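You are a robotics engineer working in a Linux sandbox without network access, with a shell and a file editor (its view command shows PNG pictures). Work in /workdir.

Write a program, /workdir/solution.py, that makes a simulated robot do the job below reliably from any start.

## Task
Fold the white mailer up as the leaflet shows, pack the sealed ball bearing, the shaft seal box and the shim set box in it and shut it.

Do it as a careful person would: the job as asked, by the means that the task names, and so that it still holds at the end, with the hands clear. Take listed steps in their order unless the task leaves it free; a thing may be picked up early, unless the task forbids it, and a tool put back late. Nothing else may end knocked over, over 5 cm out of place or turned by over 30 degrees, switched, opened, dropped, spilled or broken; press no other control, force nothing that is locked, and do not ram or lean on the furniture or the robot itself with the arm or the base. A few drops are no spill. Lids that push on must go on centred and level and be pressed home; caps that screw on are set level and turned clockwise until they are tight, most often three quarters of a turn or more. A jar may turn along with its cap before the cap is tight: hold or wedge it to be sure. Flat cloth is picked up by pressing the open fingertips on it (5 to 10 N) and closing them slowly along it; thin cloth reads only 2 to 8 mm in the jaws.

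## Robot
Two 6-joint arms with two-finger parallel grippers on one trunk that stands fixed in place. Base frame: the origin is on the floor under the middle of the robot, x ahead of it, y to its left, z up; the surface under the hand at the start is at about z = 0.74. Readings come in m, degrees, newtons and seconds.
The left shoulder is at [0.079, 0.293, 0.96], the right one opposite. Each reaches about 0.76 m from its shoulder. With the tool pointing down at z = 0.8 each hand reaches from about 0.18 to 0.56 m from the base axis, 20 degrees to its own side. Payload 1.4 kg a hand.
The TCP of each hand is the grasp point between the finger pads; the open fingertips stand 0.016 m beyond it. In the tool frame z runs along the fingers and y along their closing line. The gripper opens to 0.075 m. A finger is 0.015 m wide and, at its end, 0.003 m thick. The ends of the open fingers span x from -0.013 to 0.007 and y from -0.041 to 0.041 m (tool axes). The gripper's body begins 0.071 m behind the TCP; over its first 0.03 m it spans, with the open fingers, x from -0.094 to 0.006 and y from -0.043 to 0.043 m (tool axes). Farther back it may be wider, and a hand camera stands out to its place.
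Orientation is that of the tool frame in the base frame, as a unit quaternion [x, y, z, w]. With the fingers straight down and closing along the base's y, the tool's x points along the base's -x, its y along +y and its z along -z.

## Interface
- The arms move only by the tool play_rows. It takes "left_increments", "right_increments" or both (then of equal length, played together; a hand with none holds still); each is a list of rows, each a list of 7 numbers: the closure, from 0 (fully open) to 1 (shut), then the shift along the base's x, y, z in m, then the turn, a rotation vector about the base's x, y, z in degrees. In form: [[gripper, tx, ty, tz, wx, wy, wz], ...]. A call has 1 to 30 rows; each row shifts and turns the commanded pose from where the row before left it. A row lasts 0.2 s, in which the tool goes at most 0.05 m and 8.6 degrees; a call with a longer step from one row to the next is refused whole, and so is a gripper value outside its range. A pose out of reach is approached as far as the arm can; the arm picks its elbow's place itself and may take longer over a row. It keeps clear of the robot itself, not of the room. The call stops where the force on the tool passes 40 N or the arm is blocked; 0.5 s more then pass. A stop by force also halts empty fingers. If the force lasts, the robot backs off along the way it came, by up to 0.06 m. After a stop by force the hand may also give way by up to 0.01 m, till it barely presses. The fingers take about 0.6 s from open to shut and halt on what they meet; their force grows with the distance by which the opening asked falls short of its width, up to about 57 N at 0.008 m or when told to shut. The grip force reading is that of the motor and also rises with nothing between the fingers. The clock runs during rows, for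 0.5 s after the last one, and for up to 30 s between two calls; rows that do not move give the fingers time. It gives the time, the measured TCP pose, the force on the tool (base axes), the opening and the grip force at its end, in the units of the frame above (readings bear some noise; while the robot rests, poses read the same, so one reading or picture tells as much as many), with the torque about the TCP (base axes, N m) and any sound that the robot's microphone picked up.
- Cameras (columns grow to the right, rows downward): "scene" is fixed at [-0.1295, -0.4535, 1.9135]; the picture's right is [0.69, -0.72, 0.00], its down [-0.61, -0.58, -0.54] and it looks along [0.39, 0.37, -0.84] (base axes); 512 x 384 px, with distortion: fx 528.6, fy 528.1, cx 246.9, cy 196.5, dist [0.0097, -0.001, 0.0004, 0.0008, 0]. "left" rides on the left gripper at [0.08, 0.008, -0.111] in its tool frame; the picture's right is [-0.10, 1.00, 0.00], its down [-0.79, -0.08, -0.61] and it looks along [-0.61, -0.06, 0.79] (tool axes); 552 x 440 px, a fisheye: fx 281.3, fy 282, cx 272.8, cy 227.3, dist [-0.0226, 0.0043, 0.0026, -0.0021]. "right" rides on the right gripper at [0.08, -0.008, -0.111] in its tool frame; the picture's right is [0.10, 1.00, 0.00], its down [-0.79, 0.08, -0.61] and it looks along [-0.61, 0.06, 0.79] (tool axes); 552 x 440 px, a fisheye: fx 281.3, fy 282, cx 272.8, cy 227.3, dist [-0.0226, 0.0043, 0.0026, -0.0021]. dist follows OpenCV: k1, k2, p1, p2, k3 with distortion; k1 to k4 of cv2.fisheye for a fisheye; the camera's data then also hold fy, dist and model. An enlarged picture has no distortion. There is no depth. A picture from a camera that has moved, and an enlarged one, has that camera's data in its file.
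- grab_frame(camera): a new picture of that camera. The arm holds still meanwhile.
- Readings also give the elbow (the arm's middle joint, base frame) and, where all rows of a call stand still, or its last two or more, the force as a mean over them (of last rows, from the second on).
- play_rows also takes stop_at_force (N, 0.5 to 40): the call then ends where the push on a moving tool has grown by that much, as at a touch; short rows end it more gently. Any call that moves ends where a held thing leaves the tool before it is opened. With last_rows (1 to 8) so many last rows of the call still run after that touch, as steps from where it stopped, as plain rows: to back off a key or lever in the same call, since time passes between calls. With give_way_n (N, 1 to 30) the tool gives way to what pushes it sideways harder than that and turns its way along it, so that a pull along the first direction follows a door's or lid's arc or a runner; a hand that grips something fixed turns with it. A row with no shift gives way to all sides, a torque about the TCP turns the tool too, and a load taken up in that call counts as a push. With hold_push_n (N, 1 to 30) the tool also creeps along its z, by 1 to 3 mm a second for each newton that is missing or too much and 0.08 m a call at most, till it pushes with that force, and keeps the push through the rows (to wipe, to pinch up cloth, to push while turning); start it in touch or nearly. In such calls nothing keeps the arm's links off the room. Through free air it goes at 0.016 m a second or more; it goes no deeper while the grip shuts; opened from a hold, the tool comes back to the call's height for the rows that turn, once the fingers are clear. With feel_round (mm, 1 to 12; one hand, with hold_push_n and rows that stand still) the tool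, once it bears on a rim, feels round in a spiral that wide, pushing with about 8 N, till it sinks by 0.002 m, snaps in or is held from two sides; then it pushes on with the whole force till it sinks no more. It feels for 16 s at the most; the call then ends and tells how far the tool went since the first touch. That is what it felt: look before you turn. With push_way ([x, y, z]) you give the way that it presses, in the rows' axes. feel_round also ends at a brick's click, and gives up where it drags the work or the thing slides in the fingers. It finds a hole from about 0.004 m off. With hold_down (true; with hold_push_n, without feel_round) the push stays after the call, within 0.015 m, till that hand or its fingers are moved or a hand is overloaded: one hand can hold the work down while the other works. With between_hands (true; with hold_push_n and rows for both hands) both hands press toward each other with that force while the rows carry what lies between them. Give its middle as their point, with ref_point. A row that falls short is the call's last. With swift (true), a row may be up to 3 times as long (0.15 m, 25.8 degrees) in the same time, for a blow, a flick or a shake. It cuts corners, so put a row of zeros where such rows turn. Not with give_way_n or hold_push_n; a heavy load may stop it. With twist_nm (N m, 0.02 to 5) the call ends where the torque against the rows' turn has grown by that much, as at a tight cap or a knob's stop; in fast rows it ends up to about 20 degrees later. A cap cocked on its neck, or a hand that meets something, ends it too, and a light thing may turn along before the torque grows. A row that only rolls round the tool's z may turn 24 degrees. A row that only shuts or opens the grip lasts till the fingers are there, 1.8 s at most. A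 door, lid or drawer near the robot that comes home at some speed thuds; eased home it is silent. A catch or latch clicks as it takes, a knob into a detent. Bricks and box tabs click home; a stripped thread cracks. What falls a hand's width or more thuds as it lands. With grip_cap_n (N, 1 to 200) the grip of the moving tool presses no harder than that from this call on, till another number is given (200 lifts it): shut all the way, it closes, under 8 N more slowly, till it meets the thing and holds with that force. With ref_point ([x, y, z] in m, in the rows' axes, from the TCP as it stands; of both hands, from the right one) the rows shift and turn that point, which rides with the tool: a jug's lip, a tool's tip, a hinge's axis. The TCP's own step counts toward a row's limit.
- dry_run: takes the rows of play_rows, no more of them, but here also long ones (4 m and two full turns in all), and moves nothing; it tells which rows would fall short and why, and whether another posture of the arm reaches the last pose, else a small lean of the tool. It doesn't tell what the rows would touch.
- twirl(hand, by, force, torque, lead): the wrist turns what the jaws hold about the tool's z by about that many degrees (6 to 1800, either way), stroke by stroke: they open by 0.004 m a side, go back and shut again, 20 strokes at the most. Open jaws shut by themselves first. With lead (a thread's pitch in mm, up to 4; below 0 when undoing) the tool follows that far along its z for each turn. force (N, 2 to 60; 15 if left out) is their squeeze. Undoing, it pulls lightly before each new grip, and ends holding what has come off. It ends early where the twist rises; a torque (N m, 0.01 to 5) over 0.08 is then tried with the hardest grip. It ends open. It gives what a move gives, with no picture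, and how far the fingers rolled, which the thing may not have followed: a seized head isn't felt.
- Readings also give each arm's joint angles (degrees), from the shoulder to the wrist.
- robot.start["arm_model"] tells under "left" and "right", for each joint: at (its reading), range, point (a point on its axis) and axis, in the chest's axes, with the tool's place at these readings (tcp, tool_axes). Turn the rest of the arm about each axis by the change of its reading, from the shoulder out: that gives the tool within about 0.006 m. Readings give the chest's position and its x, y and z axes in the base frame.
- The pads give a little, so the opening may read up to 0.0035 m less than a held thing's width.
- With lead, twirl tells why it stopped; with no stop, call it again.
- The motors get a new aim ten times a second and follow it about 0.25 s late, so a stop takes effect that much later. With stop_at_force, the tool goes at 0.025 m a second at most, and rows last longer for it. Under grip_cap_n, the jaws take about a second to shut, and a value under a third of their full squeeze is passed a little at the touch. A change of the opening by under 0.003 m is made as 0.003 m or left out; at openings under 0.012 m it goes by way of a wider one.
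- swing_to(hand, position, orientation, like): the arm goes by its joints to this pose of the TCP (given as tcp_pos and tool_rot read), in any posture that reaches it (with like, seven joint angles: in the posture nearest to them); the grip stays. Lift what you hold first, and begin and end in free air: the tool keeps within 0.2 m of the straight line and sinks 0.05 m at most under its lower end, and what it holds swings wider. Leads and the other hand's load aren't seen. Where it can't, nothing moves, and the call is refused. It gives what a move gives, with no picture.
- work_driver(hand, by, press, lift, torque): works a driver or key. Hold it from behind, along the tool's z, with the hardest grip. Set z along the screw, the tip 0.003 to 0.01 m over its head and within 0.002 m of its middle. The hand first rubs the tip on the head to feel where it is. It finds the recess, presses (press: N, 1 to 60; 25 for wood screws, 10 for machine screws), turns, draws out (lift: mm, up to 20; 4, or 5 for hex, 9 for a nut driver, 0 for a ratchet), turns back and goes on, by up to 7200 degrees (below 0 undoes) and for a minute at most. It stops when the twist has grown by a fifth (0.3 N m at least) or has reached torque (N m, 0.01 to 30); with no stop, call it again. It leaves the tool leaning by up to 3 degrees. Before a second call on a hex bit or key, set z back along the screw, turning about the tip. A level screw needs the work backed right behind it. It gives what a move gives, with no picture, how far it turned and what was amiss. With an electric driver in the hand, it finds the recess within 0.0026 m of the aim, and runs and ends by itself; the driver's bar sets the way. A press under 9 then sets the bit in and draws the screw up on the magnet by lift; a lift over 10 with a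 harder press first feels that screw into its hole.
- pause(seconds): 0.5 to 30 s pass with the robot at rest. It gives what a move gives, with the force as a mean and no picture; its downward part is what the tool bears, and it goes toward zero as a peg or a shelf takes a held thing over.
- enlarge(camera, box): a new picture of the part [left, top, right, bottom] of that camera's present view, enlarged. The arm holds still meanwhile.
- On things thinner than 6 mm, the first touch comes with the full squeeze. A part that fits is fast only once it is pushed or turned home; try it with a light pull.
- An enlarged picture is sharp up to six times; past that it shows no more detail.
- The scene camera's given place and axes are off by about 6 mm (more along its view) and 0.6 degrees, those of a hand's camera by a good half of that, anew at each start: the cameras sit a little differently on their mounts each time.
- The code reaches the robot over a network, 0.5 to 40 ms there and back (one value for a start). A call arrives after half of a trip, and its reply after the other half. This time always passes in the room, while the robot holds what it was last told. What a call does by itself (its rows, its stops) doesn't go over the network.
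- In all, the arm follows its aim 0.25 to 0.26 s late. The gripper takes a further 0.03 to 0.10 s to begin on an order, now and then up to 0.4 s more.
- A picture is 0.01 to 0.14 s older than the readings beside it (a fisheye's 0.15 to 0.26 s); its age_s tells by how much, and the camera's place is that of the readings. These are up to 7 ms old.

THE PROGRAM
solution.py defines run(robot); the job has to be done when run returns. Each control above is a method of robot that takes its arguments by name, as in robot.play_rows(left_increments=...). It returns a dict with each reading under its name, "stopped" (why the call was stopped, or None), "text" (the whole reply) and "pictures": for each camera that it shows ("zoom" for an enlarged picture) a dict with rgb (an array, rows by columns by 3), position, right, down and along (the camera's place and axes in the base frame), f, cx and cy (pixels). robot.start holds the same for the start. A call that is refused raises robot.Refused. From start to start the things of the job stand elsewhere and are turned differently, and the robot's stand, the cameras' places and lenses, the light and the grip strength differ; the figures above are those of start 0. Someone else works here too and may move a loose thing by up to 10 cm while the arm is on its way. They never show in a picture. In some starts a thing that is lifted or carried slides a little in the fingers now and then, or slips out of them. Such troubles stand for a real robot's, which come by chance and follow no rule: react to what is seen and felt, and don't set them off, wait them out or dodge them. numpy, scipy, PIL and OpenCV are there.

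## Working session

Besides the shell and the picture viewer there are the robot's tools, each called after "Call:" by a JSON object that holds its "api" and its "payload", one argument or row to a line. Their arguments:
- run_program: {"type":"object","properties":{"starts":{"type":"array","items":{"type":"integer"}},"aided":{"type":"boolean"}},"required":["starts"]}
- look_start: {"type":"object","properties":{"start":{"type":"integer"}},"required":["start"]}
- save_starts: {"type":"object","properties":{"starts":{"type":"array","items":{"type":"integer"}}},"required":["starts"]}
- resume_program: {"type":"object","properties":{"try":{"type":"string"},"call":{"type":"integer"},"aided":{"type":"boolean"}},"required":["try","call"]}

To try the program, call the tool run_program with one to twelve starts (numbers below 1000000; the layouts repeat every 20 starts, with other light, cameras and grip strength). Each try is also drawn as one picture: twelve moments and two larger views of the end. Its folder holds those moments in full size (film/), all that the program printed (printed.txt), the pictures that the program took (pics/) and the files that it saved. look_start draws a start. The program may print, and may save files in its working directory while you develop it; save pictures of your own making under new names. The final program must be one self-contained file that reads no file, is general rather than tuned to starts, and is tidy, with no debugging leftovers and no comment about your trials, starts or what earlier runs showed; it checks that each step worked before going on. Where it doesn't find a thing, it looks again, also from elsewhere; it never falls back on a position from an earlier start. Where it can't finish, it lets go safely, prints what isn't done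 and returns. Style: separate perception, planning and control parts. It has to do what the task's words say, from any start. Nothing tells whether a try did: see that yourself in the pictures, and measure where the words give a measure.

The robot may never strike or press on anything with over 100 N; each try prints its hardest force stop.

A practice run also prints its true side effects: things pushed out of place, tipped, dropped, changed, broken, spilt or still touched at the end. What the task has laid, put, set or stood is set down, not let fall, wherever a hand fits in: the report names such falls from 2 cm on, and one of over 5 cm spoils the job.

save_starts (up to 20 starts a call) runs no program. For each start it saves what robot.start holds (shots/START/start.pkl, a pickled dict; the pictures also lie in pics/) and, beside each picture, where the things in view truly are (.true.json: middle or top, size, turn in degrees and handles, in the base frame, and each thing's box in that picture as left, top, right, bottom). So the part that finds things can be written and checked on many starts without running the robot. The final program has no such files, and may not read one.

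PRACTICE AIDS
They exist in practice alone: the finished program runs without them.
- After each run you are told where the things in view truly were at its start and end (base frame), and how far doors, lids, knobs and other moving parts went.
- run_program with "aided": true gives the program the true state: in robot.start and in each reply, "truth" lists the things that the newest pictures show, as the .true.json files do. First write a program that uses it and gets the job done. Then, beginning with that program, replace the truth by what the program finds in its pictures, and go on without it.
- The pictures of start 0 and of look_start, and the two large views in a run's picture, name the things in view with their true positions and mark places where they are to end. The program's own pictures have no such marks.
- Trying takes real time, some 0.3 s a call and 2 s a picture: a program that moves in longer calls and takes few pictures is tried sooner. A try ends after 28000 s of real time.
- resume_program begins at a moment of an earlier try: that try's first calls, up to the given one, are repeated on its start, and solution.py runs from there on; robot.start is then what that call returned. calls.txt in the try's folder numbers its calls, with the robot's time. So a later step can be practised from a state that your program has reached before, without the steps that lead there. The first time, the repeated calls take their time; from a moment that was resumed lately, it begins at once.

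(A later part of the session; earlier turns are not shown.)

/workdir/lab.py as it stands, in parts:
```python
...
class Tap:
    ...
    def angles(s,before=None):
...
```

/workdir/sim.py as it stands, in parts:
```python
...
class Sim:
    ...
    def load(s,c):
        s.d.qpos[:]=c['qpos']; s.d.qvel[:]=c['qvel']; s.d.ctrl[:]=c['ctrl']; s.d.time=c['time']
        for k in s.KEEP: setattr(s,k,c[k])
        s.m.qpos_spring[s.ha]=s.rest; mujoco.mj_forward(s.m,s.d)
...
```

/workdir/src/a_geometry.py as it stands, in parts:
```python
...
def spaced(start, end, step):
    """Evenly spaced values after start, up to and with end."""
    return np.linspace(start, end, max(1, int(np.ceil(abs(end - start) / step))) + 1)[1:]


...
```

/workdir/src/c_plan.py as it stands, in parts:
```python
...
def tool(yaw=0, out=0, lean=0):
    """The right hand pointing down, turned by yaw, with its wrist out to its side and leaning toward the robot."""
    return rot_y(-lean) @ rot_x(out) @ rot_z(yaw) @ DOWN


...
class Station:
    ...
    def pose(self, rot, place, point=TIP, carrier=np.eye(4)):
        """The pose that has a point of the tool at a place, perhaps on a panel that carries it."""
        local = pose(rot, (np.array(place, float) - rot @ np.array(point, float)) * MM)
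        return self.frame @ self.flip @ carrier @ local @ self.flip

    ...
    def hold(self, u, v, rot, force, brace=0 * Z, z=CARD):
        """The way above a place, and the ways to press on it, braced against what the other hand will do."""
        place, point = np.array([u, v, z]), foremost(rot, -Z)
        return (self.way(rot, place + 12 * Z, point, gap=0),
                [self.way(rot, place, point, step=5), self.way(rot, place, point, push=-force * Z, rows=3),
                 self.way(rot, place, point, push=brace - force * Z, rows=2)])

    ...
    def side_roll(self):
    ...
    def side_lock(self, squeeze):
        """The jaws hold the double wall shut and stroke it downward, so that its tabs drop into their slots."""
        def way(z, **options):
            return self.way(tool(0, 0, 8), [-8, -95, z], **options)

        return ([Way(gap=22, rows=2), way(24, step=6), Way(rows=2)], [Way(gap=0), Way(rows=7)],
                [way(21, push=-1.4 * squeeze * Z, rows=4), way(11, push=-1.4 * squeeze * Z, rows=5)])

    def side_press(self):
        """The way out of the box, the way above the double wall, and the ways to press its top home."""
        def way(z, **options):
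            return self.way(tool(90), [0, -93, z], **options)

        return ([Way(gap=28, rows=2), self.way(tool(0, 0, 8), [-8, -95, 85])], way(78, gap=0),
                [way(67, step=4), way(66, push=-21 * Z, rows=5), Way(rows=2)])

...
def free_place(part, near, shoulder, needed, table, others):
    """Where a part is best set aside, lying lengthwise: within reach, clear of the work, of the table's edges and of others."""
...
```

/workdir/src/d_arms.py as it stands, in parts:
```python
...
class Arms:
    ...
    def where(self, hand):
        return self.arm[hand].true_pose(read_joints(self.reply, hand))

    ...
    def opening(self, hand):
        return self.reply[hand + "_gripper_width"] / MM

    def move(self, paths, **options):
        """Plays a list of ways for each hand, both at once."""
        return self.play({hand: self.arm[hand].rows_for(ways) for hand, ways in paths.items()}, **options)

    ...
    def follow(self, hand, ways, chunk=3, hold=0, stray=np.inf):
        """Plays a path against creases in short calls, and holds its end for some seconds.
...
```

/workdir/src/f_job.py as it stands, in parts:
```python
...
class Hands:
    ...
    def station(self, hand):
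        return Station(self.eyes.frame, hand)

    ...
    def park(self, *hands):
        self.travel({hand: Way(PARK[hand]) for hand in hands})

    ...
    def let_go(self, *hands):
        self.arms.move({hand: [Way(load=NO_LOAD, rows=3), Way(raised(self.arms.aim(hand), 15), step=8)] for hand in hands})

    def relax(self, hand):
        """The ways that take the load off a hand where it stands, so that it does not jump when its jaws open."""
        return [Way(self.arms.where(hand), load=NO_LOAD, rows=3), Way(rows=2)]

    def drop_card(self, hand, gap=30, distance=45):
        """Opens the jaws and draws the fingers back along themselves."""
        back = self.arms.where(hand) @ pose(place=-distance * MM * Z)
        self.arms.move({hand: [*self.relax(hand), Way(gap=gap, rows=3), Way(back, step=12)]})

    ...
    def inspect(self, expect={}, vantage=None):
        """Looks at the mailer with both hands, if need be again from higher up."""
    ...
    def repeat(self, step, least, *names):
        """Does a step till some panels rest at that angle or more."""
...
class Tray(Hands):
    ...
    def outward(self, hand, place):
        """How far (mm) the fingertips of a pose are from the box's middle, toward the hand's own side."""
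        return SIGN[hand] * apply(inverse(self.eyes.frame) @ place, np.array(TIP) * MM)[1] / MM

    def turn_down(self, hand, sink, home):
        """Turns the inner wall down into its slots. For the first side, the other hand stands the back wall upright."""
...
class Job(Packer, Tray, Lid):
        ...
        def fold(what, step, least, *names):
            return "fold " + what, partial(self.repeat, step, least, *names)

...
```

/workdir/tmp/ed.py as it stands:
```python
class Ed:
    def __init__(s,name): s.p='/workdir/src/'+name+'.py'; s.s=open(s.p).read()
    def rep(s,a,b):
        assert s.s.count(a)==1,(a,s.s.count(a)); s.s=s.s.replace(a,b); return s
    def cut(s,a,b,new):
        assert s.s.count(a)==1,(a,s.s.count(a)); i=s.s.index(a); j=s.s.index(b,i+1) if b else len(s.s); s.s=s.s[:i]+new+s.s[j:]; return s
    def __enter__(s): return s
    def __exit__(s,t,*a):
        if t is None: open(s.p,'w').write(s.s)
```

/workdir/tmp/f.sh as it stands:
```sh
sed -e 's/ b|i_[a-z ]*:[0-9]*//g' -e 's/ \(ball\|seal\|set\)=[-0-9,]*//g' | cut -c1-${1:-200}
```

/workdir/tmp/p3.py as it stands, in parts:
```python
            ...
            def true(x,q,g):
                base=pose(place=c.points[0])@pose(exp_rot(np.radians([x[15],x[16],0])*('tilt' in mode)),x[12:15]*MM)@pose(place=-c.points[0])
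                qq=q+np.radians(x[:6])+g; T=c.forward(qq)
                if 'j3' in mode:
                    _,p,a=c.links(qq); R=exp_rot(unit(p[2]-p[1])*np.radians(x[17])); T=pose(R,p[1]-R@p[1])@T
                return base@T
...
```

Call:
{"api": "run_program", "payload": {
  "starts": [5,16,7,13,14,3],
  "aided": true
}}

```text
start 5: the program ran to its end; ended at 412 s after 221 calls; force stops 0; side effects: kit mailer right back ear is still touched; kit mailer left side is still touched; kit mailer left inner is still touched; picture: runs/054_start5/film.png
truly, at the start (base frame, m): white mailer middle [0.351, -0.009, 0.741], turned -100.0 degrees; sealed ball bearing middle [0.501, 0.242, 0.75], turned 137.0 degrees; white mailer inside top [0.355, -0.01, 0.743], turned -100.0 degrees; shaft seal box middle [0.364, -0.31, 0.749], turned -55.0 degrees; shim set box middle [0.567, -0.254, 0.748], turned -25.0 degrees; white mailer left outer wall middle [0.375, 0.119, 0.741], turned to 0.0 degrees (shut 90.0, open 0.0); white mailer left front ear middle [0.283, 0.128, 0.741], turned to -0.0 degrees (shut 90.0, open 0.0); white mailer right inner wall middle [0.315, -0.205, 0.741], turned to 0.0 degrees (shut 90.0, open 0.0); white mailer left wall top middle [0.381, 0.153, 0.741], turned to 0.0 degrees (shut 90.0, open 0.0); white mailer front wall middle [0.26, 0.008, 0.741], turned to 0.0 degrees (shut 90.0, open 0.0); white mailer right wall top middle [0.322, -0.171, 0.741], turned to 0.0 degrees (shut 90.0, open 0.0); white mailer left inner wall middle [0.387, 0.187, 0.741], turned to 0.0 degrees (shut 90.0, open 0.0); white mailer right back ear middle [0.419, -0.146, 0.741], turned to 0.0 degrees (shut 90.0, open 0.0); white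 mailer left back ear middle [0.464, 0.095, 0.741], turned to 0.0 degrees (shut 90.0, open 0.0); white mailer right outer wall middle [0.328, -0.137, 0.741], turned to 0.0 degrees (shut 90.0, open 0.0); white mailer back wall middle [0.443, -0.026, 0.741], turned to -0.0 degrees (shut 90.0, open 0.0)
truly, at the end (base frame, m): white mailer middle [0.38, -0.009, 0.742], turned -91.0 degrees; sealed ball bearing middle [0.501, 0.242, 0.75], turned 137.0 degrees; white mailer inside top [0.384, -0.009, 0.743], turned -91.0 degrees; shaft seal box middle [0.359, -0.313, 0.749], turned -91.0 degrees; shim set box middle [0.567, -0.254, 0.748], turned -25.0 degrees; white mailer left outer wall middle [0.382, 0.089, 0.773], turned to 89.9 degrees (shut 90.0, open 0.0); white mailer left inner wall middle [0.382, 0.083, 0.776], turned to 107.5 degrees (shut 90.0, open 0.0); white mailer left front ear middle [0.346, 0.087, 0.774], turned to 89.6 degrees (shut 90.0, open 0.0); white mailer right back ear middle [0.412, -0.108, 0.772], turned to 84.0 degrees (shut 90.0, open 0.0); white mailer left wall top middle [0.382, 0.086, 0.806], turned to 72.7 degrees (shut 90.0, open 0.0); white mailer left back ear middle [0.415, 0.085, 0.771], turned to 89.6 degrees (shut 90.0, open 0.0); white mailer right front ear middle [0.342, -0.106, 0.774], turned to 83.7 degrees (shut 90.0, open 0.0); white mailer right outer wall middle [0.377, -0.139, 0.742], turned to -0.0 degrees (shut 90.0, open 0.0); white mailer right wall top middle [0.377, -0.174, 0.743], turned to -0.1 degrees (shut 90.0, open 0.0); white mailer right lid wing middle [0.484, -0.115, 0.849], turned to 44.7 degrees (shut 90.0, open 0.0); white mailer front wall middle [0.316, -0.008, 0.773], turned to 85.8 degrees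 (shut 90.0, open 0.0)
truly, parts that move: white mailer left outer wall turns from 90 (shut) to 0 (open) degrees: 0 at the start, -4.7 to 90.2 on the way, 89.9 at the end; white mailer left front ear turns from 90 (shut) to 0 (open) degrees: -0 at the start, -32.5 to 152.3 on the way, 89.6 at the end; white mailer right inner wall turns from 90 (shut) to 0 (open) degrees: 0 at the start, 0 to 3.6 on the way, 0.1 at the end; white mailer left wall top turns from 90 (shut) to 0 (open) degrees: 0 at the start, -0.2 to 97.6 on the way, 72.7 at the end; white mailer front wall turns from 90 (shut) to 0 (open) degrees: 0 at the start, 0 to 148.2 on the way, 85.8 at the end; white mailer right wall top turns from 90 (shut) to 0 (open) degrees: 0 at the start, -0.1 to 2.2 on the way, -0.1 at the end; white mailer left inner wall turns from 90 (shut) to 0 (open) degrees: 0 at the start, 0 to 107.5 on the way, 107.5 at the end; white mailer right back ear turns from 90 (shut) to 0 (open) degrees: 0 at the start, -27.9 to 151.8 on the way, 84 at the end
ERROR

start 16: the program ran to its end; ended at 462 s after 256 calls; force stops 0; side effects: kit mailer right back ear is still touched; kit mailer left side is still touched; kit mailer left inner is still touched; picture: runs/054_start16/film.png
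truly, at the start (base frame, m): white mailer middle [0.253, -0.181, 0.741], turned -74.0 degrees; sealed ball bearing middle [0.458, 0.16, 0.75], turned -1.0 degrees; white mailer inside top [0.257, -0.18, 0.743], turned -74.0 degrees; shaft seal box middle [0.543, -0.379, 0.749], turned -149.0 degrees; shim set box middle [0.453, -0.371, 0.748], turned -111.0 degrees; white mailer left back ear middle [0.307, -0.038, 0.741], turned to 0.0 degrees (shut 90.0, open 0.0); white mailer left wall top middle [0.208, -0.023, 0.741], turned to 0.0 degrees (shut 90.0, open 0.0); white mailer left inner wall middle [0.198, 0.01, 0.741], turned to 0.0 degrees (shut 90.0, open 0.0); white mailer left outer wall middle [0.217, -0.056, 0.741], turned to 0.0 degrees (shut 90.0, open 0.0); white mailer left lid wing middle [0.401, -0.023, 0.741], turned to 0.0 degrees (shut 90.0, open 0.0); white mailer left front ear middle [0.131, -0.089, 0.741], turned to -0.0 degrees (shut 90.0, open 0.0); white mailer back wall middle [0.343, -0.155, 0.741], turned to -0.0 degrees (shut 90.0, open 0.0); white mailer right outer wall middle [0.289, -0.306, 0.741], turned to 0.0 degrees (shut 90.0, open 0.0); white mailer right wall top middle [0.299, -0.339, 0.741], turned to 0.0 degrees (shut 90.0, open 0.0); white mailer right front ear middle [0.199, -0.324, 0.741], turned to -0.0 degrees (shut 90.0, open 0.0); white mailer lid middle [0.43, -0.13, 0.741], turned to -0.0 degrees (shut 90.0, open 0.0)
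truly, at the end (base frame, m): white mailer middle [0.366, -0.007, 0.743], turned -91.0 degrees; sealed ball bearing middle [0.463, 0.223, 0.75], turned 14.0 degrees; white mailer inside top [0.37, -0.007, 0.744], turned -91.0 degrees; shaft seal box middle [0.543, -0.379, 0.749], turned -149.0 degrees; shim set box middle [0.453, -0.371, 0.748], turned -111.0 degrees; white mailer left outer wall middle [0.367, 0.092, 0.773], turned to 90.0 degrees (shut 90.0, open 0.0); white mailer left inner wall middle [0.367, 0.086, 0.776], turned to 109.3 degrees (shut 90.0, open 0.0); white mailer left front ear middle [0.331, 0.089, 0.774], turned to 89.6 degrees (shut 90.0, open 0.0); white mailer right back ear middle [0.398, -0.105, 0.774], turned to 83.5 degrees (shut 90.0, open 0.0); white mailer left wall top middle [0.367, 0.089, 0.806], turned to 70.7 degrees (shut 90.0, open 0.0); white mailer left back ear middle [0.4, 0.088, 0.771], turned to 89.6 degrees (shut 90.0, open 0.0); white mailer right front ear middle [0.328, -0.104, 0.776], turned to 83.4 degrees (shut 90.0, open 0.0); white mailer right outer wall middle [0.364, -0.137, 0.744], turned to 0.0 degrees (shut 90.0, open 0.0); white mailer right wall top middle [0.364, -0.171, 0.745], turned to -0.2 degrees (shut 90.0, open 0.0); white mailer front wall middle [0.302, -0.006, 0.774], turned to 86.0 degrees (shut 90.0, open 0.0); white mailer right lid wing middle [0.471, -0.11, 0.85], turned to 44.4 degrees (shut 90.0, open 0.0)
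truly, parts that move: white mailer left back ear turns from 90 (shut) to 0 (open) degrees: 0 at the start, -32 to 150.9 on the way, 89.6 at the end; white mailer left wall top turns from 90 (shut) to 0 (open) degrees: 0 at the start, -0.2 to 98.7 on the way, 70.7 at the end; white mailer left inner wall turns from 90 (shut) to 0 (open) degrees: 0 at the start, 0 to 109.3 on the way, 109.3 at the end; white mailer left outer wall turns from 90 (shut) to 0 (open) degrees: 0 at the start, -3.6 to 90.4 on the way, 90 at the end; white mailer left lid wing turns from 90 (shut) to 0 (open) degrees: 0 at the start, -0.8 to 0.1 on the way, -0.8 at the end; white mailer left front ear turns from 90 (shut) to 0 (open) degrees: -0 at the start, -43.8 to 152.4 on the way, 89.6 at the end; white mailer back wall turns from 90 (shut) to 0 (open) degrees: -0 at the start, -0 to 147.9 on the way, 71.7 at the end; white mailer right outer wall turns from 90 (shut) to 0 (open) degrees: 0 at the start, -0.4 to 1 on the way, 0 at the end
ERROR

start 7: the program ran to its end; ended at 917 s after 455 calls; force stops 1, the hardest at 40 N; side effects: none; picture: runs/054_start7/film.png
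truly, at the start (base frame, m): white mailer middle [0.388, -0.117, 0.741], turned -69.0 degrees; sealed ball bearing middle [0.595, 0.195, 0.75], turned -72.0 degrees; white mailer inside top [0.391, -0.115, 0.743], turned -69.0 degrees; shaft seal box middle [0.611, -0.249, 0.749], turned -142.0 degrees; shim set box middle [0.545, -0.355, 0.748], turned 13.0 degrees; white mailer right front ear middle [0.347, -0.264, 0.741], turned to -0.0 degrees (shut 90.0, open 0.0); white mailer left wall top middle [0.327, 0.036, 0.741], turned to 0.0 degrees (shut 90.0, open 0.0); white mailer left inner wall middle [0.315, 0.068, 0.741], turned to 0.0 degrees (shut 90.0, open 0.0); white mailer left outer wall middle [0.34, 0.004, 0.741], turned to 0.0 degrees (shut 90.0, open 0.0); white mailer left front ear middle [0.258, -0.037, 0.741], turned to -0.0 degrees (shut 90.0, open 0.0); white mailer front wall middle [0.301, -0.151, 0.741], turned to 0.0 degrees (shut 90.0, open 0.0); white mailer right outer wall middle [0.435, -0.238, 0.741], turned to 0.0 degrees (shut 90.0, open 0.0); white mailer right wall top middle [0.448, -0.27, 0.741], turned to 0.0 degrees (shut 90.0, open 0.0); white mailer left back ear middle [0.428, 0.031, 0.741], turned to 0.0 degrees (shut 90.0, open 0.0); white mailer right inner wall middle [0.461, -0.302, 0.741], turned to 0.0 degrees (shut 90.0, open 0.0); white mailer back wall middle [0.474, -0.083, 0.741], turned to -0.0 degrees (shut 90.0, open 0.0)
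truly, at the end (base frame, m): white mailer middle [0.392, 0.007, 0.741], turned -94.0 degrees; sealed ball bearing middle [0.563, 0.224, 0.75], turned -57.0 degrees; white mailer inside top [0.396, 0.007, 0.743], turned -94.0 degrees; shaft seal box middle [0.611, -0.249, 0.749], turned -142.0 degrees; shim set box middle [0.545, -0.355, 0.748], turned 13.0 degrees; white mailer left wall top middle [0.398, 0.102, 0.805], turned to 83.6 degrees (shut 90.0, open 0.0); white mailer right lid wing middle [0.493, -0.104, 0.847], turned to 43.3 degrees (shut 90.0, open 0.0); white mailer right front ear middle [0.35, -0.089, 0.772], turned to 83.1 degrees (shut 90.0, open 0.0); white mailer left outer wall middle [0.399, 0.105, 0.773], turned to 89.6 degrees (shut 90.0, open 0.0); white mailer left inner wall middle [0.398, 0.098, 0.774], turned to 95.7 degrees (shut 90.0, open 0.0); white mailer right back ear middle [0.42, -0.098, 0.772], turned to 72.4 degrees (shut 90.0, open 0.0); white mailer left lid wing middle [0.515, 0.109, 0.833], turned to 0.0 degrees (shut 90.0, open 0.0); white mailer right outer wall middle [0.383, -0.123, 0.742], turned to 0.4 degrees (shut 90.0, open 0.0); white mailer right wall top middle [0.38, -0.158, 0.742], turned to 0.1 degrees (shut 90.0, open 0.0); white mailer right inner wall middle [0.378, -0.192, 0.743], turned to 0.3 degrees (shut 90.0, open 0.0); white mailer front wall middle [0.329, 0.011, 0.773], turned to 88.3 degrees (shut 90.0, open 0.0)
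truly, parts that move: white mailer right front ear turns from 90 (shut) to 0 (open) degrees: -0 at the start, -27.9 to 151.7 on the way, 83.1 at the end; white mailer left wall top turns from 90 (shut) to 0 (open) degrees: 0 at the start, -0.1 to 92.5 on the way, 83.6 at the end; white mailer left inner wall turns from 90 (shut) to 0 (open) degrees: 0 at the start, 0 to 100 on the way, 95.7 at the end; white mailer left outer wall turns from 90 (shut) to 0 (open) degrees: 0 at the start, -5.3 to 90.1 on the way, 89.6 at the end; white mailer left front ear turns from 90 (shut) to 0 (open) degrees: -0 at the start, -27.9 to 152.3 on the way, 89.5 at the end; white mailer front wall turns from 90 (shut) to 0 (open) degrees: 0 at the start, 0 to 147 on the way, 88.3 at the end; white mailer right outer wall turns from 90 (shut) to 0 (open) degrees: 0 at the start, -6.9 to 2.7 on the way, 0.4 at the end; white mailer right wall top turns from 90 (shut) to 0 (open) degrees: 0 at the start, -0.2 to 2 on the way, 0.1 at the end
TROUBLE the left inner wall would not stay folded

start 13: the program ran to its end; ended at 58 s after 34 calls; force stops 0; side effects: pk seal is still touched; picture: runs/054_start13/film.png
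truly, at the start (base frame, m): white mailer middle [0.401, 0.063, 0.741], turned -73.0 degrees; sealed ball bearing middle [0.425, 0.316, 0.75], turned -162.0 degrees; white mailer inside top [0.405, 0.064, 0.743], turned -73.0 degrees; shaft seal box middle [0.578, -0.134, 0.749], turned -63.0 degrees; shim set box middle [0.527, -0.282, 0.748], turned -116.0 degrees; white mailer left wall top middle [0.354, 0.221, 0.741], turned to 0.0 degrees (shut 90.0, open 0.0); white mailer left outer wall middle [0.364, 0.188, 0.741], turned to 0.0 degrees (shut 90.0, open 0.0); white mailer left inner wall middle [0.344, 0.254, 0.741], turned to 0.0 degrees (shut 90.0, open 0.0); white mailer left back ear middle [0.454, 0.207, 0.741], turned to 0.0 degrees (shut 90.0, open 0.0); white mailer left front ear middle [0.278, 0.154, 0.741], turned to -0.0 degrees (shut 90.0, open 0.0); white mailer back wall middle [0.491, 0.09, 0.741], turned to -0.0 degrees (shut 90.0, open 0.0); white mailer left lid wing middle [0.547, 0.222, 0.741], turned to 0.0 degrees (shut 90.0, open 0.0); white mailer front wall middle [0.313, 0.036, 0.741], turned to 0.0 degrees (shut 90.0, open 0.0); white mailer right front ear middle [0.349, -0.081, 0.741], turned to -0.0 degrees (shut 90.0, open 0.0); white mailer lid middle [0.578, 0.117, 0.741], turned to -0.0 degrees (shut 90.0, open 0.0); head bolt middle [0.395, 0.47, 0.769], turned 90.0 degrees
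truly, at the end (base frame, m): white mailer middle [0.401, 0.063, 0.741], turned -73.0 degrees; sealed ball bearing middle [0.425, 0.316, 0.75], turned -162.0 degrees; white mailer inside top [0.405, 0.064, 0.743], turned -73.0 degrees; shaft seal box middle [0.312, -0.262, 0.777], turned -88.0 degrees; shim set box middle [0.527, -0.282, 0.748], turned -116.0 degrees; white mailer right front ear middle [0.349, -0.081, 0.741], turned to -0.0 degrees (shut 90.0, open 0.0); white mailer right inner wall middle [0.459, -0.127, 0.741], turned to 0.0 degrees (shut 90.0, open 0.0); white mailer right wall top middle [0.449, -0.095, 0.741], turned to 0.0 degrees (shut 90.0, open 0.0); head bolt middle [0.395, 0.47, 0.769], turned 90.0 degrees; white mailer right outer wall middle [0.439, -0.061, 0.741], turned to 0.0 degrees (shut 90.0, open 0.0); white mailer left inner wall middle [0.344, 0.254, 0.741], turned to 0.0 degrees (shut 90.0, open 0.0); head bolt middle [0.445, 0.47, 0.769], turned 90.0 degrees; white mailer left wall top middle [0.354, 0.221, 0.741], turned to 0.0 degrees (shut 90.0, open 0.0); head bolt middle [0.495, 0.47, 0.769], turned 90.0 degrees; white mailer left outer wall middle [0.364, 0.188, 0.741], turned to 0.0 degrees (shut 90.0, open 0.0); white mailer front wall middle [0.313, 0.036, 0.741], turned to 0.0 degrees (shut 90.0, open 0.0)
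truly, parts that move: white mailer left wall top turns from 90 (shut) to 0 (open) degrees: 0 at the start, 0 to 0 on the way, 0 at the end; white mailer left outer wall turns from 90 (shut) to 0 (open) degrees: 0 at the start, 0 to 0 on the way, 0 at the end; white mailer left inner wall turns from 90 (shut) to 0 (open) degrees: 0 at the start, 0 to 0 on the way, 0 at the end; white mailer left back ear turns from 90 (shut) to 0 (open) degrees: 0 at the start, 0 to 0 on the way, 0 at the end; white mailer left front ear turns from 90 (shut) to 0 (open) degrees: -0 at the start, -0 to -0 on the way, -0 at the end; white mailer back wall turns from 90 (shut) to 0 (open) degrees: -0 at the start, -0 to -0 on the way, -0 at the end; white mailer left lid wing turns from 90 (shut) to 0 (open) degrees: 0 at the start, 0 to 0 on the way, 0 at the end; white mailer front wall turns from 90 (shut) to 0 (open) degrees: 0 at the start, 0 to 0 on the way, 0 at the end
ERROR

start 14: the program ran to its end; ended at 446 s after 245 calls; force stops 0; side effects: kit mailer right back ear is still touched; kit mailer left side is still touched; kit mailer left inner is still touched; picture: runs/054_start14/film.png
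truly, at the start (base frame, m): white mailer middle [0.28, -0.091, 0.741], turned -120.0 degrees; sealed ball bearing middle [0.501, 0.244, 0.75], turned -80.0 degrees; white mailer inside top [0.283, -0.093, 0.743], turned -120.0 degrees; shaft seal box middle [0.474, -0.355, 0.749], turned 36.0 degrees; shim set box middle [0.283, -0.357, 0.748], turned -31.0 degrees; white mailer right back ear middle [0.299, -0.243, 0.741], turned to 0.0 degrees (shut 90.0, open 0.0); white mailer left front ear middle [0.261, 0.061, 0.741], turned to -0.0 degrees (shut 90.0, open 0.0); white mailer left outer wall middle [0.345, 0.022, 0.741], turned to 0.0 degrees (shut 90.0, open 0.0); white mailer right lid wing middle [0.386, -0.279, 0.741], turned to 0.0 degrees (shut 90.0, open 0.0); white mailer left wall top middle [0.362, 0.052, 0.741], turned to 0.0 degrees (shut 90.0, open 0.0); white mailer right outer wall middle [0.215, -0.204, 0.741], turned to 0.0 degrees (shut 90.0, open 0.0); white mailer right wall top middle [0.198, -0.234, 0.741], turned to 0.0 degrees (shut 90.0, open 0.0); white mailer front wall middle [0.2, -0.045, 0.741], turned to 0.0 degrees (shut 90.0, open 0.0); white mailer left inner wall middle [0.379, 0.082, 0.741], turned to 0.0 degrees (shut 90.0, open 0.0); white mailer right inner wall middle [0.181, -0.264, 0.741], turned to 0.0 degrees (shut 90.0, open 0.0); white mailer back wall middle [0.361, -0.137, 0.741], turned to -0.0 degrees (shut 90.0, open 0.0)
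truly, at the end (base frame, m): white mailer middle [0.371, -0.005, 0.743], turned -92.0 degrees; sealed ball bearing middle [0.501, 0.244, 0.75], turned -80.0 degrees; white mailer inside top [0.375, -0.005, 0.744], turned -92.0 degrees; shaft seal box middle [0.474, -0.355, 0.749], turned 36.0 degrees; shim set box middle [0.283, -0.357, 0.748], turned -31.0 degrees; white mailer left outer wall middle [0.374, 0.093, 0.773], turned to 89.9 degrees (shut 90.0, open 0.0); white mailer left inner wall middle [0.373, 0.086, 0.776], turned to 109.4 degrees (shut 90.0, open 0.0); white mailer left front ear middle [0.337, 0.091, 0.774], turned to 89.6 degrees (shut 90.0, open 0.0); white mailer right back ear middle [0.402, -0.104, 0.774], turned to 82.8 degrees (shut 90.0, open 0.0); white mailer left wall top middle [0.374, 0.09, 0.806], turned to 69.3 degrees (shut 90.0, open 0.0); white mailer left back ear middle [0.408, 0.089, 0.772], turned to 89.6 degrees (shut 90.0, open 0.0); white mailer right front ear middle [0.332, -0.102, 0.776], turned to 83.3 degrees (shut 90.0, open 0.0); white mailer right outer wall middle [0.367, -0.135, 0.744], turned to 0.0 degrees (shut 90.0, open 0.0); white mailer right wall top middle [0.366, -0.17, 0.744], turned to 0.2 degrees (shut 90.0, open 0.0); white mailer front wall middle [0.307, -0.003, 0.774], turned to 85.7 degrees (shut 90.0, open 0.0); white mailer right lid wing middle [0.478, -0.113, 0.847], turned to 38.5 degrees (shut 90.0, open 0.0)
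truly, parts that move: white mailer right back ear turns from 90 (shut) to 0 (open) degrees: 0 at the start, -32.6 to 151.4 on the way, 82.8 at the end; white mailer left front ear turns from 90 (shut) to 0 (open) degrees: -0 at the start, -28.3 to 151.4 on the way, 89.6 at the end; white mailer left outer wall turns from 90 (shut) to 0 (open) degrees: 0 at the start, -4 to 90.4 on the way, 89.9 at the end; white mailer right lid wing turns from 90 (shut) to 0 (open) degrees: 0 at the start, 0 to 98.1 on the way, 38.5 at the end; white mailer left wall top turns from 90 (shut) to 0 (open) degrees: 0 at the start, -0.2 to 95.9 on the way, 69.3 at the end; white mailer right outer wall turns from 90 (shut) to 0 (open) degrees: 0 at the start, -3 to 1 on the way, 0 at the end; white mailer right wall top turns from 90 (shut) to 0 (open) degrees: 0 at the start, -0.1 to 0.8 on the way, 0.2 at the end; white mailer front wall turns from 90 (shut) to 0 (open) degrees: 0 at the start, 0 to 147.2 on the way, 85.7 at the end
ERROR

start 3: the program ran to its end; ended at 487 s after 265 calls; force stops 0; side effects: kit mailer right back ear is still touched; kit mailer left side is still touched; kit mailer left inner is still touched; picture: runs/054_start3/film.png
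truly, at the start (base frame, m): white mailer middle [0.293, 0.03, 0.741], turned -105.0 degrees; sealed ball bearing middle [0.558, 0.316, 0.75], turned 120.0 degrees; white mailer inside top [0.297, 0.029, 0.743], turned -105.0 degrees; shaft seal box middle [0.56, -0.239, 0.749], turned 138.0 degrees; shim set box middle [0.406, -0.27, 0.748], turned 31.0 degrees; white mailer left outer wall middle [0.326, 0.156, 0.741], turned to 0.0 degrees (shut 90.0, open 0.0); white mailer left wall top middle [0.335, 0.189, 0.741], turned to 0.0 degrees (shut 90.0, open 0.0); white mailer left inner wall middle [0.344, 0.222, 0.741], turned to 0.0 degrees (shut 90.0, open 0.0); white mailer left back ear middle [0.413, 0.125, 0.741], turned to 0.0 degrees (shut 90.0, open 0.0); white mailer right back ear middle [0.351, -0.112, 0.741], turned to 0.0 degrees (shut 90.0, open 0.0); white mailer right inner wall middle [0.242, -0.163, 0.741], turned to 0.0 degrees (shut 90.0, open 0.0); white mailer right lid wing middle [0.444, -0.124, 0.741], turned to 0.0 degrees (shut 90.0, open 0.0); white mailer right wall top middle [0.251, -0.129, 0.741], turned to 0.0 degrees (shut 90.0, open 0.0); white mailer left front ear middle [0.236, 0.172, 0.741], turned to -0.0 degrees (shut 90.0, open 0.0); white mailer right outer wall middle [0.26, -0.096, 0.741], turned to 0.0 degrees (shut 90.0, open 0.0); white mailer left lid wing middle [0.501, 0.089, 0.741], turned to 0.0 degrees (shut 90.0, open 0.0)
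truly, at the end (base frame, m): white mailer middle [0.382, -0.003, 0.743], turned -90.0 degrees; sealed ball bearing middle [0.558, 0.316, 0.75], turned 120.0 degrees; white mailer inside top [0.386, -0.003, 0.744], turned -90.0 degrees; shaft seal box middle [0.56, -0.239, 0.749], turned 138.0 degrees; shim set box middle [0.397, -0.298, 0.748], turned 1.0 degrees; white mailer left outer wall middle [0.381, 0.095, 0.773], turned to 90.2 degrees (shut 90.0, open 0.0); white mailer left inner wall middle [0.381, 0.089, 0.776], turned to 110.9 degrees (shut 90.0, open 0.0); white mailer left front ear middle [0.345, 0.092, 0.774], turned to 89.8 degrees (shut 90.0, open 0.0); white mailer right back ear middle [0.415, -0.101, 0.774], turned to 82.9 degrees (shut 90.0, open 0.0); white mailer left wall top middle [0.381, 0.092, 0.806], turned to 69.1 degrees (shut 90.0, open 0.0); white mailer left back ear middle [0.415, 0.092, 0.771], turned to 89.7 degrees (shut 90.0, open 0.0); white mailer right front ear middle [0.345, -0.101, 0.776], turned to 83.7 degrees (shut 90.0, open 0.0); white mailer right outer wall middle [0.382, -0.133, 0.745], turned to -0.0 degrees (shut 90.0, open 0.0); white mailer right wall top middle [0.382, -0.168, 0.745], turned to -0.2 degrees (shut 90.0, open 0.0); white mailer front wall middle [0.318, -0.003, 0.774], turned to 85.6 degrees (shut 90.0, open 0.0); white mailer right lid wing middle [0.488, -0.106, 0.851], turned to 40.2 degrees (shut 90.0, open 0.0)
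truly, parts that move: white mailer left outer wall turns from 90 (shut) to 0 (open) degrees: 0 at the start, -9.9 to 90.4 on the way, 90.2 at the end; white mailer left wall top turns from 90 (shut) to 0 (open) degrees: 0 at the start, -0.2 to 96.4 on the way, 69.1 at the end; white mailer left inner wall turns from 90 (shut) to 0 (open) degrees: 0 at the start, 0 to 110.9 on the way, 110.9 at the end; white mailer left back ear turns from 90 (shut) to 0 (open) degrees: 0 at the start, -28 to 147.5 on the way, 89.7 at the end; white mailer right back ear turns from 90 (shut) to 0 (open) degrees: 0 at the start, -28 to 150.3 on the way, 82.9 at the end; white mailer right inner wall turns from 90 (shut) to 0 (open) degrees: 0 at the start, 0 to 2.5 on the way, 0.1 at the end; white mailer right lid wing turns from 90 (shut) to 0 (open) degrees: 0 at the start, 0 to 100.7 on the way, 40.2 at the end; white mailer right wall top turns from 90 (shut) to 0 (open) degrees: 0 at the start, -0.2 to 1.5 on the way, -0.2 at the end
ERROR
```

```bash
cd /workdir; tail -n 3 runs/054_start5/log.txt runs/054_start13/log.txt | cut -c1-200; grep NOTE runs/054_start13/log.txt | cut -c1-220; sed -n '/^-- fold the left wall/,$p' runs/054_start7/log.txt | sh tmp/f.sh 150 | head -64
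```

```text
==> runs/054_start5/log.txt <==
                     ^^^^^^^^^^^^^^^^^^^^
TypeError: Lab.__init__.<locals>.logged() takes 1 positional argument but 2 were given


==> runs/054_start13/log.txt <==
                     ^^^^^^^^^^^^^^^^^^^^
TypeError: Lab.__init__.<locals>.logged() takes 1 positional argument but 2 were given

  NOTE 34 ["right hand out of reach, approached as far as the arm can: row 12 (row 12: the arm would meet the robot's body; short by 0.003 m and 0.0 degrees)"] []
-- fold the left wall
[223] travel r(0,-39,17) e(0,1,-0) w0 l(6,208,15) e(0,2,2) w56 
[225] hold r(-0,-38,6) e(-0,2,0) w0 box=381,0,0,y2,t0
[226] pry:237 l(2,200,7) e(-3,-1,1) w56 
[227] pry:238 x1.0+0 l(2,193,41) e(-4,-3,1) w56 LIW=10 LOW=6 LWT=11
[228] pry:238 x0.9-0 l(2,176,69) e(-4,-5,-1) w56 LIW=15 LOW=12 LWT=25
[229] pry:238 x0.9-0 l(1,147,89) e(-4,-10,-4) w56 LOW=16 LWT=47
[230] pry:238 x0.8-1 l(2,139,96) e(-3,-9,-3) w56 LOW=22
[231] pry:239 l(-0,196,66) e(-6,-2,0) w56 LIW=1 LOW=5 LWT=21
[232] roll_side:317 l(-9,218,10) e(-1,-1,1) w0 
[233] roll_side:318 x1.0+0 l(-8,201,41) e(-0,-3,3) w0 LIW=3 LOW=12 LWT=28
[234] roll_side:318 x0.9-2 l(-9,181,65) e(-1,-0,0) w0 LIW=5 LOW=23 LWT=34
[235] roll_side:318 x0.9-1 l(-9,162,81) e(-1,2,-3) w15 LIW=7 LOW=39 LWT=38
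[236] roll_side:318 x1.0+1 l(-10,131,90) e(-4,-0,-2) w39 LOW=61
[237] roll_side:318 x1.0+0 l(-9,100,86) e(-4,-2,2) w63 LBE=85 LFE=88 LOW=79 LWT=40
[238] roll_side:318 x1.0-1 l(-8,82,71) e(-4,-2,1) w74 LBE=88 LIW=12 LOW=85 LWT=50
[239] roll_side:318 x1.0-1 l(-9,75,56) e(-4,-2,1) w74 LBE=90 LIW=34 LWT=48
[241] travel r(41,-102,90) e(2,-0,0) w27 LIW=38 box=382,0,0,y2,t0
[244] turn_down:337 r(25,-101,43) e(-3,-1,-1) w2 LIW=40 RBE=81 box=382,1,0,y0,t0
[245] turn_down:338 x1.0+0 l(-6,73,42) e(-1,-0,-1) w65 LIW=43 LOW=87 LWT=63 box=383,1,0,y0,t0
[246] turn_down:338 x1.0-0 l(-8,72,35) e(-2,-2,-0) w55 LFE=90 LOW=90 LWT=76 box=383,0,1,y1,t0
[247] turn_down:338 x1.0-0 l(-8,75,26) e(-1,-3,1) w42 LIW=49 LWT=91 box=383,-1,1,y1,t0
[248] turn_down:338 x1.0+0 l(-10,78,17) e(-2,-4,-1) w37 LIW=59 box=384,-1,1,y1,t0
  NOTE 249 ['heard: click, click'] [('heard', 'click, click')]
[249] turn_down:338 l(-7,90,14) e(1,-5,1) w10 LIW=100 LWT=80 RBE=83 box=384,-3,1,y1,t0
[250] lock_side:349 l(-9,96,23) e(-1,1,-1) w21 FW=88
[251] lock_side:350 l(-7,95,26) e(1,-0,2) w9 box=384,-2,1,y1,t0
[252] lock_side:353 l(-7,94,21) e(1,-1,10) w9 
[253] lock_side:349 l(-9,97,23) e(-1,2,-1) w22 LIW=98 box=386,-1,1,y0,t0
[254] lock_side:350 l(-10,96,25) e(-2,1,1) w9 LWT=82 box=385,-2,1,y0,t0
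[255] lock_side:353 l(-10,95,21) e(-2,0,10) w9 
[256] lock_side:349 l(-7,96,26) e(1,1,2) w22 box=387,-1,1,y0,t0
[257] lock_side:350 l(-8,96,27) e(0,1,3) w9 box=386,-3,1,y0,t0
[258] lock_side:353 l(-8,96,23) e(0,1,12) w10 
[259] lock_side:349 l(-11,97,24) e(-3,2,0) w23 box=387,-2,1,y0,t0
[260] lock_side:350 l(-10,97,24) e(-2,2,0) w9 
[261] lock_side:353 l(-12,97,19) e(-4,2,8) w9 
[262] turn_down:340 r(9,-96,80) e(2,1,-3) w24 
[263] drop_card:67 l(-20,97,99) e(1,0,-0) w75 
  LOOK[266] True m354 q0.51 at 375,-4,y0 off -12,-2,y0.1 BW=81/67 L=-59/-63 LFE=84/90 LBE=84/90 LOW=89/90 LWT=48/82 LIW=54/98 2.2s
[267] travel r(-0,-40,18) e(-0,0,1) w0 l(-8,252,25) e(-0,2,1) w0 BW=90
[269] hold r(-1,-38,5) e(-1,2,-0) w0 box=387,-2,0,y0,t0
[270] roll_side:317 l(-11,219,8) e(-3,-0,-1) w0 
[271] roll_side:318 x1.0+0 l(-8,200,42) e(0,-4,4) w0 
[272] roll_side:318 x0.9-3 l(-10,179,69) e(-2,-4,4) w0 
[273] roll_side:318 x0.8-4 l(-12,160,82) e(-4,-3,-0) w15 
[274] roll_side:318 x0.8-3 l(-12,134,90) e(-6,-2,-1) w39 
[275] roll_side:318 x0.9-2 l(-10,102,85) e(-5,-2,-0) w62 
[276] roll_side:318 x0.9-2 l(-9,87,66) e(-5,2,-4) w74 
[277] roll_side:318 x0.9-1 l(-11,82,49) e(-6,4,-7) w74 
[279] travel r(17,-103,80) e(-0,-2,-2) w27 
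[282] turn_down:337 r(29,-97,52) e(0,2,8) w2 ROW=3 box=388,0,8,y0,t4
[283] turn_down:338 x1.0+0 l(-11,78,36) e(-5,5,-8) w65 
[284] turn_down:338 x0.8-2 l(-11,78,32) e(-5,4,-5) w56 
[285] turn_down:338 x0.7-3 l(-12,82,24) e(-5,6,-3) w44 
[286] turn_down:338 x0.6-3 l(-10,82,19) e(-2,2,-2) w38 
[287] turn_down:338 l(-10,93,10) e(-2,-2,-2) w12 box=388,-2,6,y0,t4
[288] lock_side:349 l(-9,96,24) e(-1,1,-0) w22 box=388,-3,6,y0,t4
[289] lock_side:350 l(-8,96,24) e(-0,1,0) w9 box=389,-1,6,y0,t4
[290] lock_side:353 l(-7,95,11) e(1,0,0) w10 ROW=1 box=389,-2,4,y0,t4
[291] lock_side:349 l(-9,97,23) e(-1,2,-1) w22 box=388,-1,6,y0,t4
[292] lock_side:350 l(-8,96,24) e(-0,1,0) w9 
[293] lock_side:353 l(-8,95,17) e(0,0,6) w9 box=387,-2,4,y0,t3
[294] lock_side:349 l(-9,96,24) e(-1,1,-0) w22 box=386,-1,5,y0,t3
```

```bash
cd /workdir && python3 - <<'E'
import sys,json,glob; sys.path.insert(0,'/workdir/tmp')
for k in range(20):
    T={}
    for f in glob.glob(f'shots/{k}/pics/*.true.json'):
        d=json.load(open(f)); d=d if isinstance(d,list) else d.get('things',d)
        for t in d:
            if not t['name'].startswith(('white mailer','sealed','shaft seal box','shim set')): T[t['name'],tuple(round(x,2) for x in t.get('centre',t.get('top')))]=t.get('size')
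    print(k,[(n,c,[round(x,2) for x in s] if s else s) for (n,c),s in T.items()])
from ed import Ed
with Ed('d_arms') as e:
    e.rep('''for hand, trail in trails.items()},
                             carrying, **options)''','''for hand, trail in trails.items()},
                             carrying=carrying, **options)''')
with Ed('c_plan') as e:
    e.rep('def free_place(part, near, shoulder,','def free_place(part, lean, near, shoulder,')
    e.rep('np.maximum(0, 305 - GROUND[..., 0])','np.maximum(0, 287 + 2 * lean - GROUND[..., 0])')
with Ed('f_job') as e:
    e.rep('free_place(part, grasp[:3, 3],','free_place(part, lean, grasp[:3, 3],')
    e.cut('    def roll_side(self, hand):','    def outward','''    def fold_side(self, hand):
        self.repeat(partial(self.roll_side, hand), 80, hand + " inner wall")
        above, press = self.station(hand).side_press()
        self.park(OTHER[hand])
        self.go({hand: above}, 80)
        self.arms.move({hand: press}, grip_cap_n=FULL_GRIP)
        self.let_go(hand)
        walls = [f"{hand} {name}" for name in (*SIDE_WALL, "front ear", "back ear")]
        self.eyes.angles.update(dict.fromkeys([*walls, "front wall", "back wall"], 90))
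        self.inspect({"lid": -61})

    def roll_side(self, hand):
        """Rolls a side wall in over its ears and locks it. One that gets away from the fingers is let spring back."""
        other, names = OTHER[hand], [f"{hand} {name}" for name in SIDE_WALL]
        pry, under, rise, sink, home, out = self.station(hand).side_roll()
        lifted = sum(self.eyes.angles[name] for name in names) > 22
        self.hold(other, 0, -45, SLANT, 20, 2.5 * V, under[0] if lifted else pry[0])
        if not lifted and not self.pry(hand, pry):
            self.let_go(other)
            self.inspect(dict(zip(names, (4, 12, 2))))
            return
        self.arms.move({hand: under})
        turned = self.arms.follow(hand, rise) and self.outward(hand, self.arms.aim(hand)) + 7 > self.outward(hand, self.arms.where(hand))
        self.let_go(other)
        self.eyes.angles.update(dict.fromkeys(names, 90))
        if turned and self.turn_down(hand, sink, home):
            self.arms.move({hand: self.relax(hand) + out})
        else:
            self.drop_card(hand, OPEN, 80)
            self.inspect(dict(zip(names, (42, 30, 15))))

''')
    e.cut('        locked = self.arms.follow(hand, sink)','class Lid(Hands)','''        clicks = self.arms.clicks
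        if self.arms.follow(hand, sink) and self.arms.move({hand: home}):
            for squeeze in (7.5, 10, 6, 13):
                if self.arms.clicks > clicks or not self.stroke(hand, squeeze):
                    break
        if first:
            self.arms.move({other: away})
        return self.arms.clicks > clicks

    def stroke(self, hand, squeeze):
        """Strokes the double wall downward to make its tabs click, and tells whether the jaws had the wall between them."""
        self.eyes.frame = self.eyes.frame @ pose(place=SIGN[hand] * (self.outward(hand, self.arms.where(hand)) - 95) * MM * V)
        rise, shut, down = self.station(hand).side_lock(squeeze)
        self.arms.move({hand: self.relax(hand) + rise})
        self.arms.move({hand: shut}, grip_cap_n=squeeze)
        return 7 < self.arms.opening(hand) < 12.5 and self.arms.move({hand: down})


''')
    e.rep('''*(fold(f"the {side} wall", partial(self.roll_side, side), 80, side + " inner wall") for side in HANDS),''','''*((f"fold the {side} wall", partial(self.fold_side, side)) for side in HANDS),''')
    e.rep('''TRIES = 3
''','''TRIES = 3
SIDE_WALL = ("outer wall", "wall top", "inner wall")
''')
with Ed('c_plan') as e:
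    e.rep('''[way(t) for t in spaced(167, 240, 7)], [way(t) for t in spaced(240, 270, 4)])''','''[way(t) for t in spaced(167, 240, 7)], [way(t) for t in spaced(240, 270, 4)],
                [Way(gap=28, rows=2), self.way(tool(0, 0, 8), [-8, -95, 85])])''')
    e.rep('''"""The way out of the box, the way above the double wall, and the ways to press its top home."""''','''"""The way above the double wall, and the ways to press its top home."""''')
    e.rep('''        return ([Way(gap=28, rows=2), self.way(tool(0, 0, 8), [-8, -95, 85])], way(78, gap=0),
                [way(67, step=4), way(66, push=-21 * Z, rows=5), Way(rows=2)])''','''        return way(78, gap=0), [way(67, step=4), way(66, push=-21 * Z, rows=5), Way(rows=2)]''')
E
grep -E "^(==|  NOTE)" runs/054_start{5,16,14,3}/log.txt | sed 's/runs.054_start//;s/.log.txt//' | grep -v "== find\|== lay\|== move" | sh tmp/f.sh 120 | cut -c1-125; grep -c "start_front_wall:.* w7" runs/054*/log.txt
```

```text
0 []
1 []
2 []
3 []
4 []
5 []
6 []
7 []
8 []
9 []
10 []
11 []
12 []
13 [('head bolt', (0.4, 0.47, 0.77), [0.02, 0.02, 0.05])]
14 []
15 []
16 []
17 []
18 []
19 []
5:== fold the back wall: call 99 t=166 BW=75 LBE=-12 L=-53 RBE=-12 RLW=44 box=333,-7,0,y-6,t0
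5:== fold the front wall: call 141 t=245 BW=71 FW=86 LBE=-12 LFE=-14 L=-56 RBE=-12 RFE=-14 RLW=44 box=380,-6,1,y-2,t0
5:== fold the right ears: call 167 t=303 BW=71 FW=86 LBE=-12 LFE=-14 L=-66 RBE=83 RFE=84 RLW=45 box=381,-6,1,y-2,t0
5:== fold the left ears: call 193 t=361 BW=68 FW=86 LBE=83 LFE=84 L=-62 RBE=83 RFE=84 RLW=45 box=379,-5,1,y-1,t0
5:  NOTE 221 ['stopped in row 8 (left hand): the held thing left the tool; the commanded pose is now the measured one'] 
5:== ERROR Traceback (most recent call last):
16:== fold the back wall: call 122 t=205 BW=77 LBE=-15 L=-54 RBE=-15 RLW=41 box=317,-4,0,y-2,t0
16:== fold the front wall: call 166 t=286 BW=73 FW=87 LBE=-15 LFE=-19 L=-56 RBE=-15 RFE=-19 RLW=41 box=364,0,0,y0,t0
16:== fold the right ears: call 196 t=347 BW=73 FW=87 LBE=-15 LFE=-19 L=-66 RBE=83 RFE=84 RLW=44 box=365,0,1,y0,t0
16:== fold the left ears: call 227 t=410 BW=72 FW=87 LBE=83 LFE=84 L=-63 RBE=83 RFE=84 RLW=44 box=364,0,1,y0,t0
16:  NOTE 256 ['stopped in row 8 (left hand): the held thing left the tool; the commanded pose is now the measured one']
16:== ERROR Traceback (most recent call last):
14:== fold the back wall: call 99 t=163 BW=77 LBE=-15 L=-54 RBE=-15 RLW=36 box=329,-4,0,y-3,t0
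14:== fold the front wall: call 153 t=269 BW=73 FW=85 LBE=-15 LFE=-11 L=-57 RBE=-15 RFE=-11 RLW=37 box=375,-4,0,y-2,t0
14:== fold the right ears: call 184 t=331 BW=72 FW=85 LBE=-15 LFE=-11 L=-66 RBE=84 RFE=84 RLW=38 box=376,-4,1,y-2,t0
14:== fold the left ears: call 216 t=394 BW=71 FW=86 LBE=83 LFE=83 L=-64 RBE=83 RFE=83 RLW=38 box=371,-3,1,y-1,t0
14:  NOTE 245 ['stopped in row 8 (left hand): the held thing left the tool; the commanded pose is now the measured one']
14:== ERROR Traceback (most recent call last):
3:== fold the back wall: call 108 t=182 BW=77 LBE=-13 L=-54 RBE=-13 RLW=39 box=326,7,0,y-3,t0
3:== fold the front wall: call 160 t=276 BW=69 FW=85 LBE=-13 LFE=-11 L=-57 RBE=-13 RFE=-11 RLW=40 box=384,5,1,y1,t0
3:== fold the right ears: call 186 t=333 BW=68 FW=85 LBE=-12 LFE=-11 L=-65 RBE=82 RFE=84 RLW=40 box=383,4,1,y1,t0
3:== fold the left ears: call 217 t=397 BW=67 FW=85 LBE=82 LFE=84 L=-62 RBE=82 RFE=84 RLW=40 box=382,4,1,y1,t0
3:  NOTE 265 ['stopped in row 8 (left hand): the held thing left the tool; the commanded pose is now the measured one'] 
3:== ERROR Traceback (most recent call last):
runs/054_start13/log.txt:0
runs/054_start14/log.txt:4
runs/054_start16/log.txt:2
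runs/054_start3/log.txt:2
runs/054_start5/log.txt:2
runs/054_start7/log.txt:4
```

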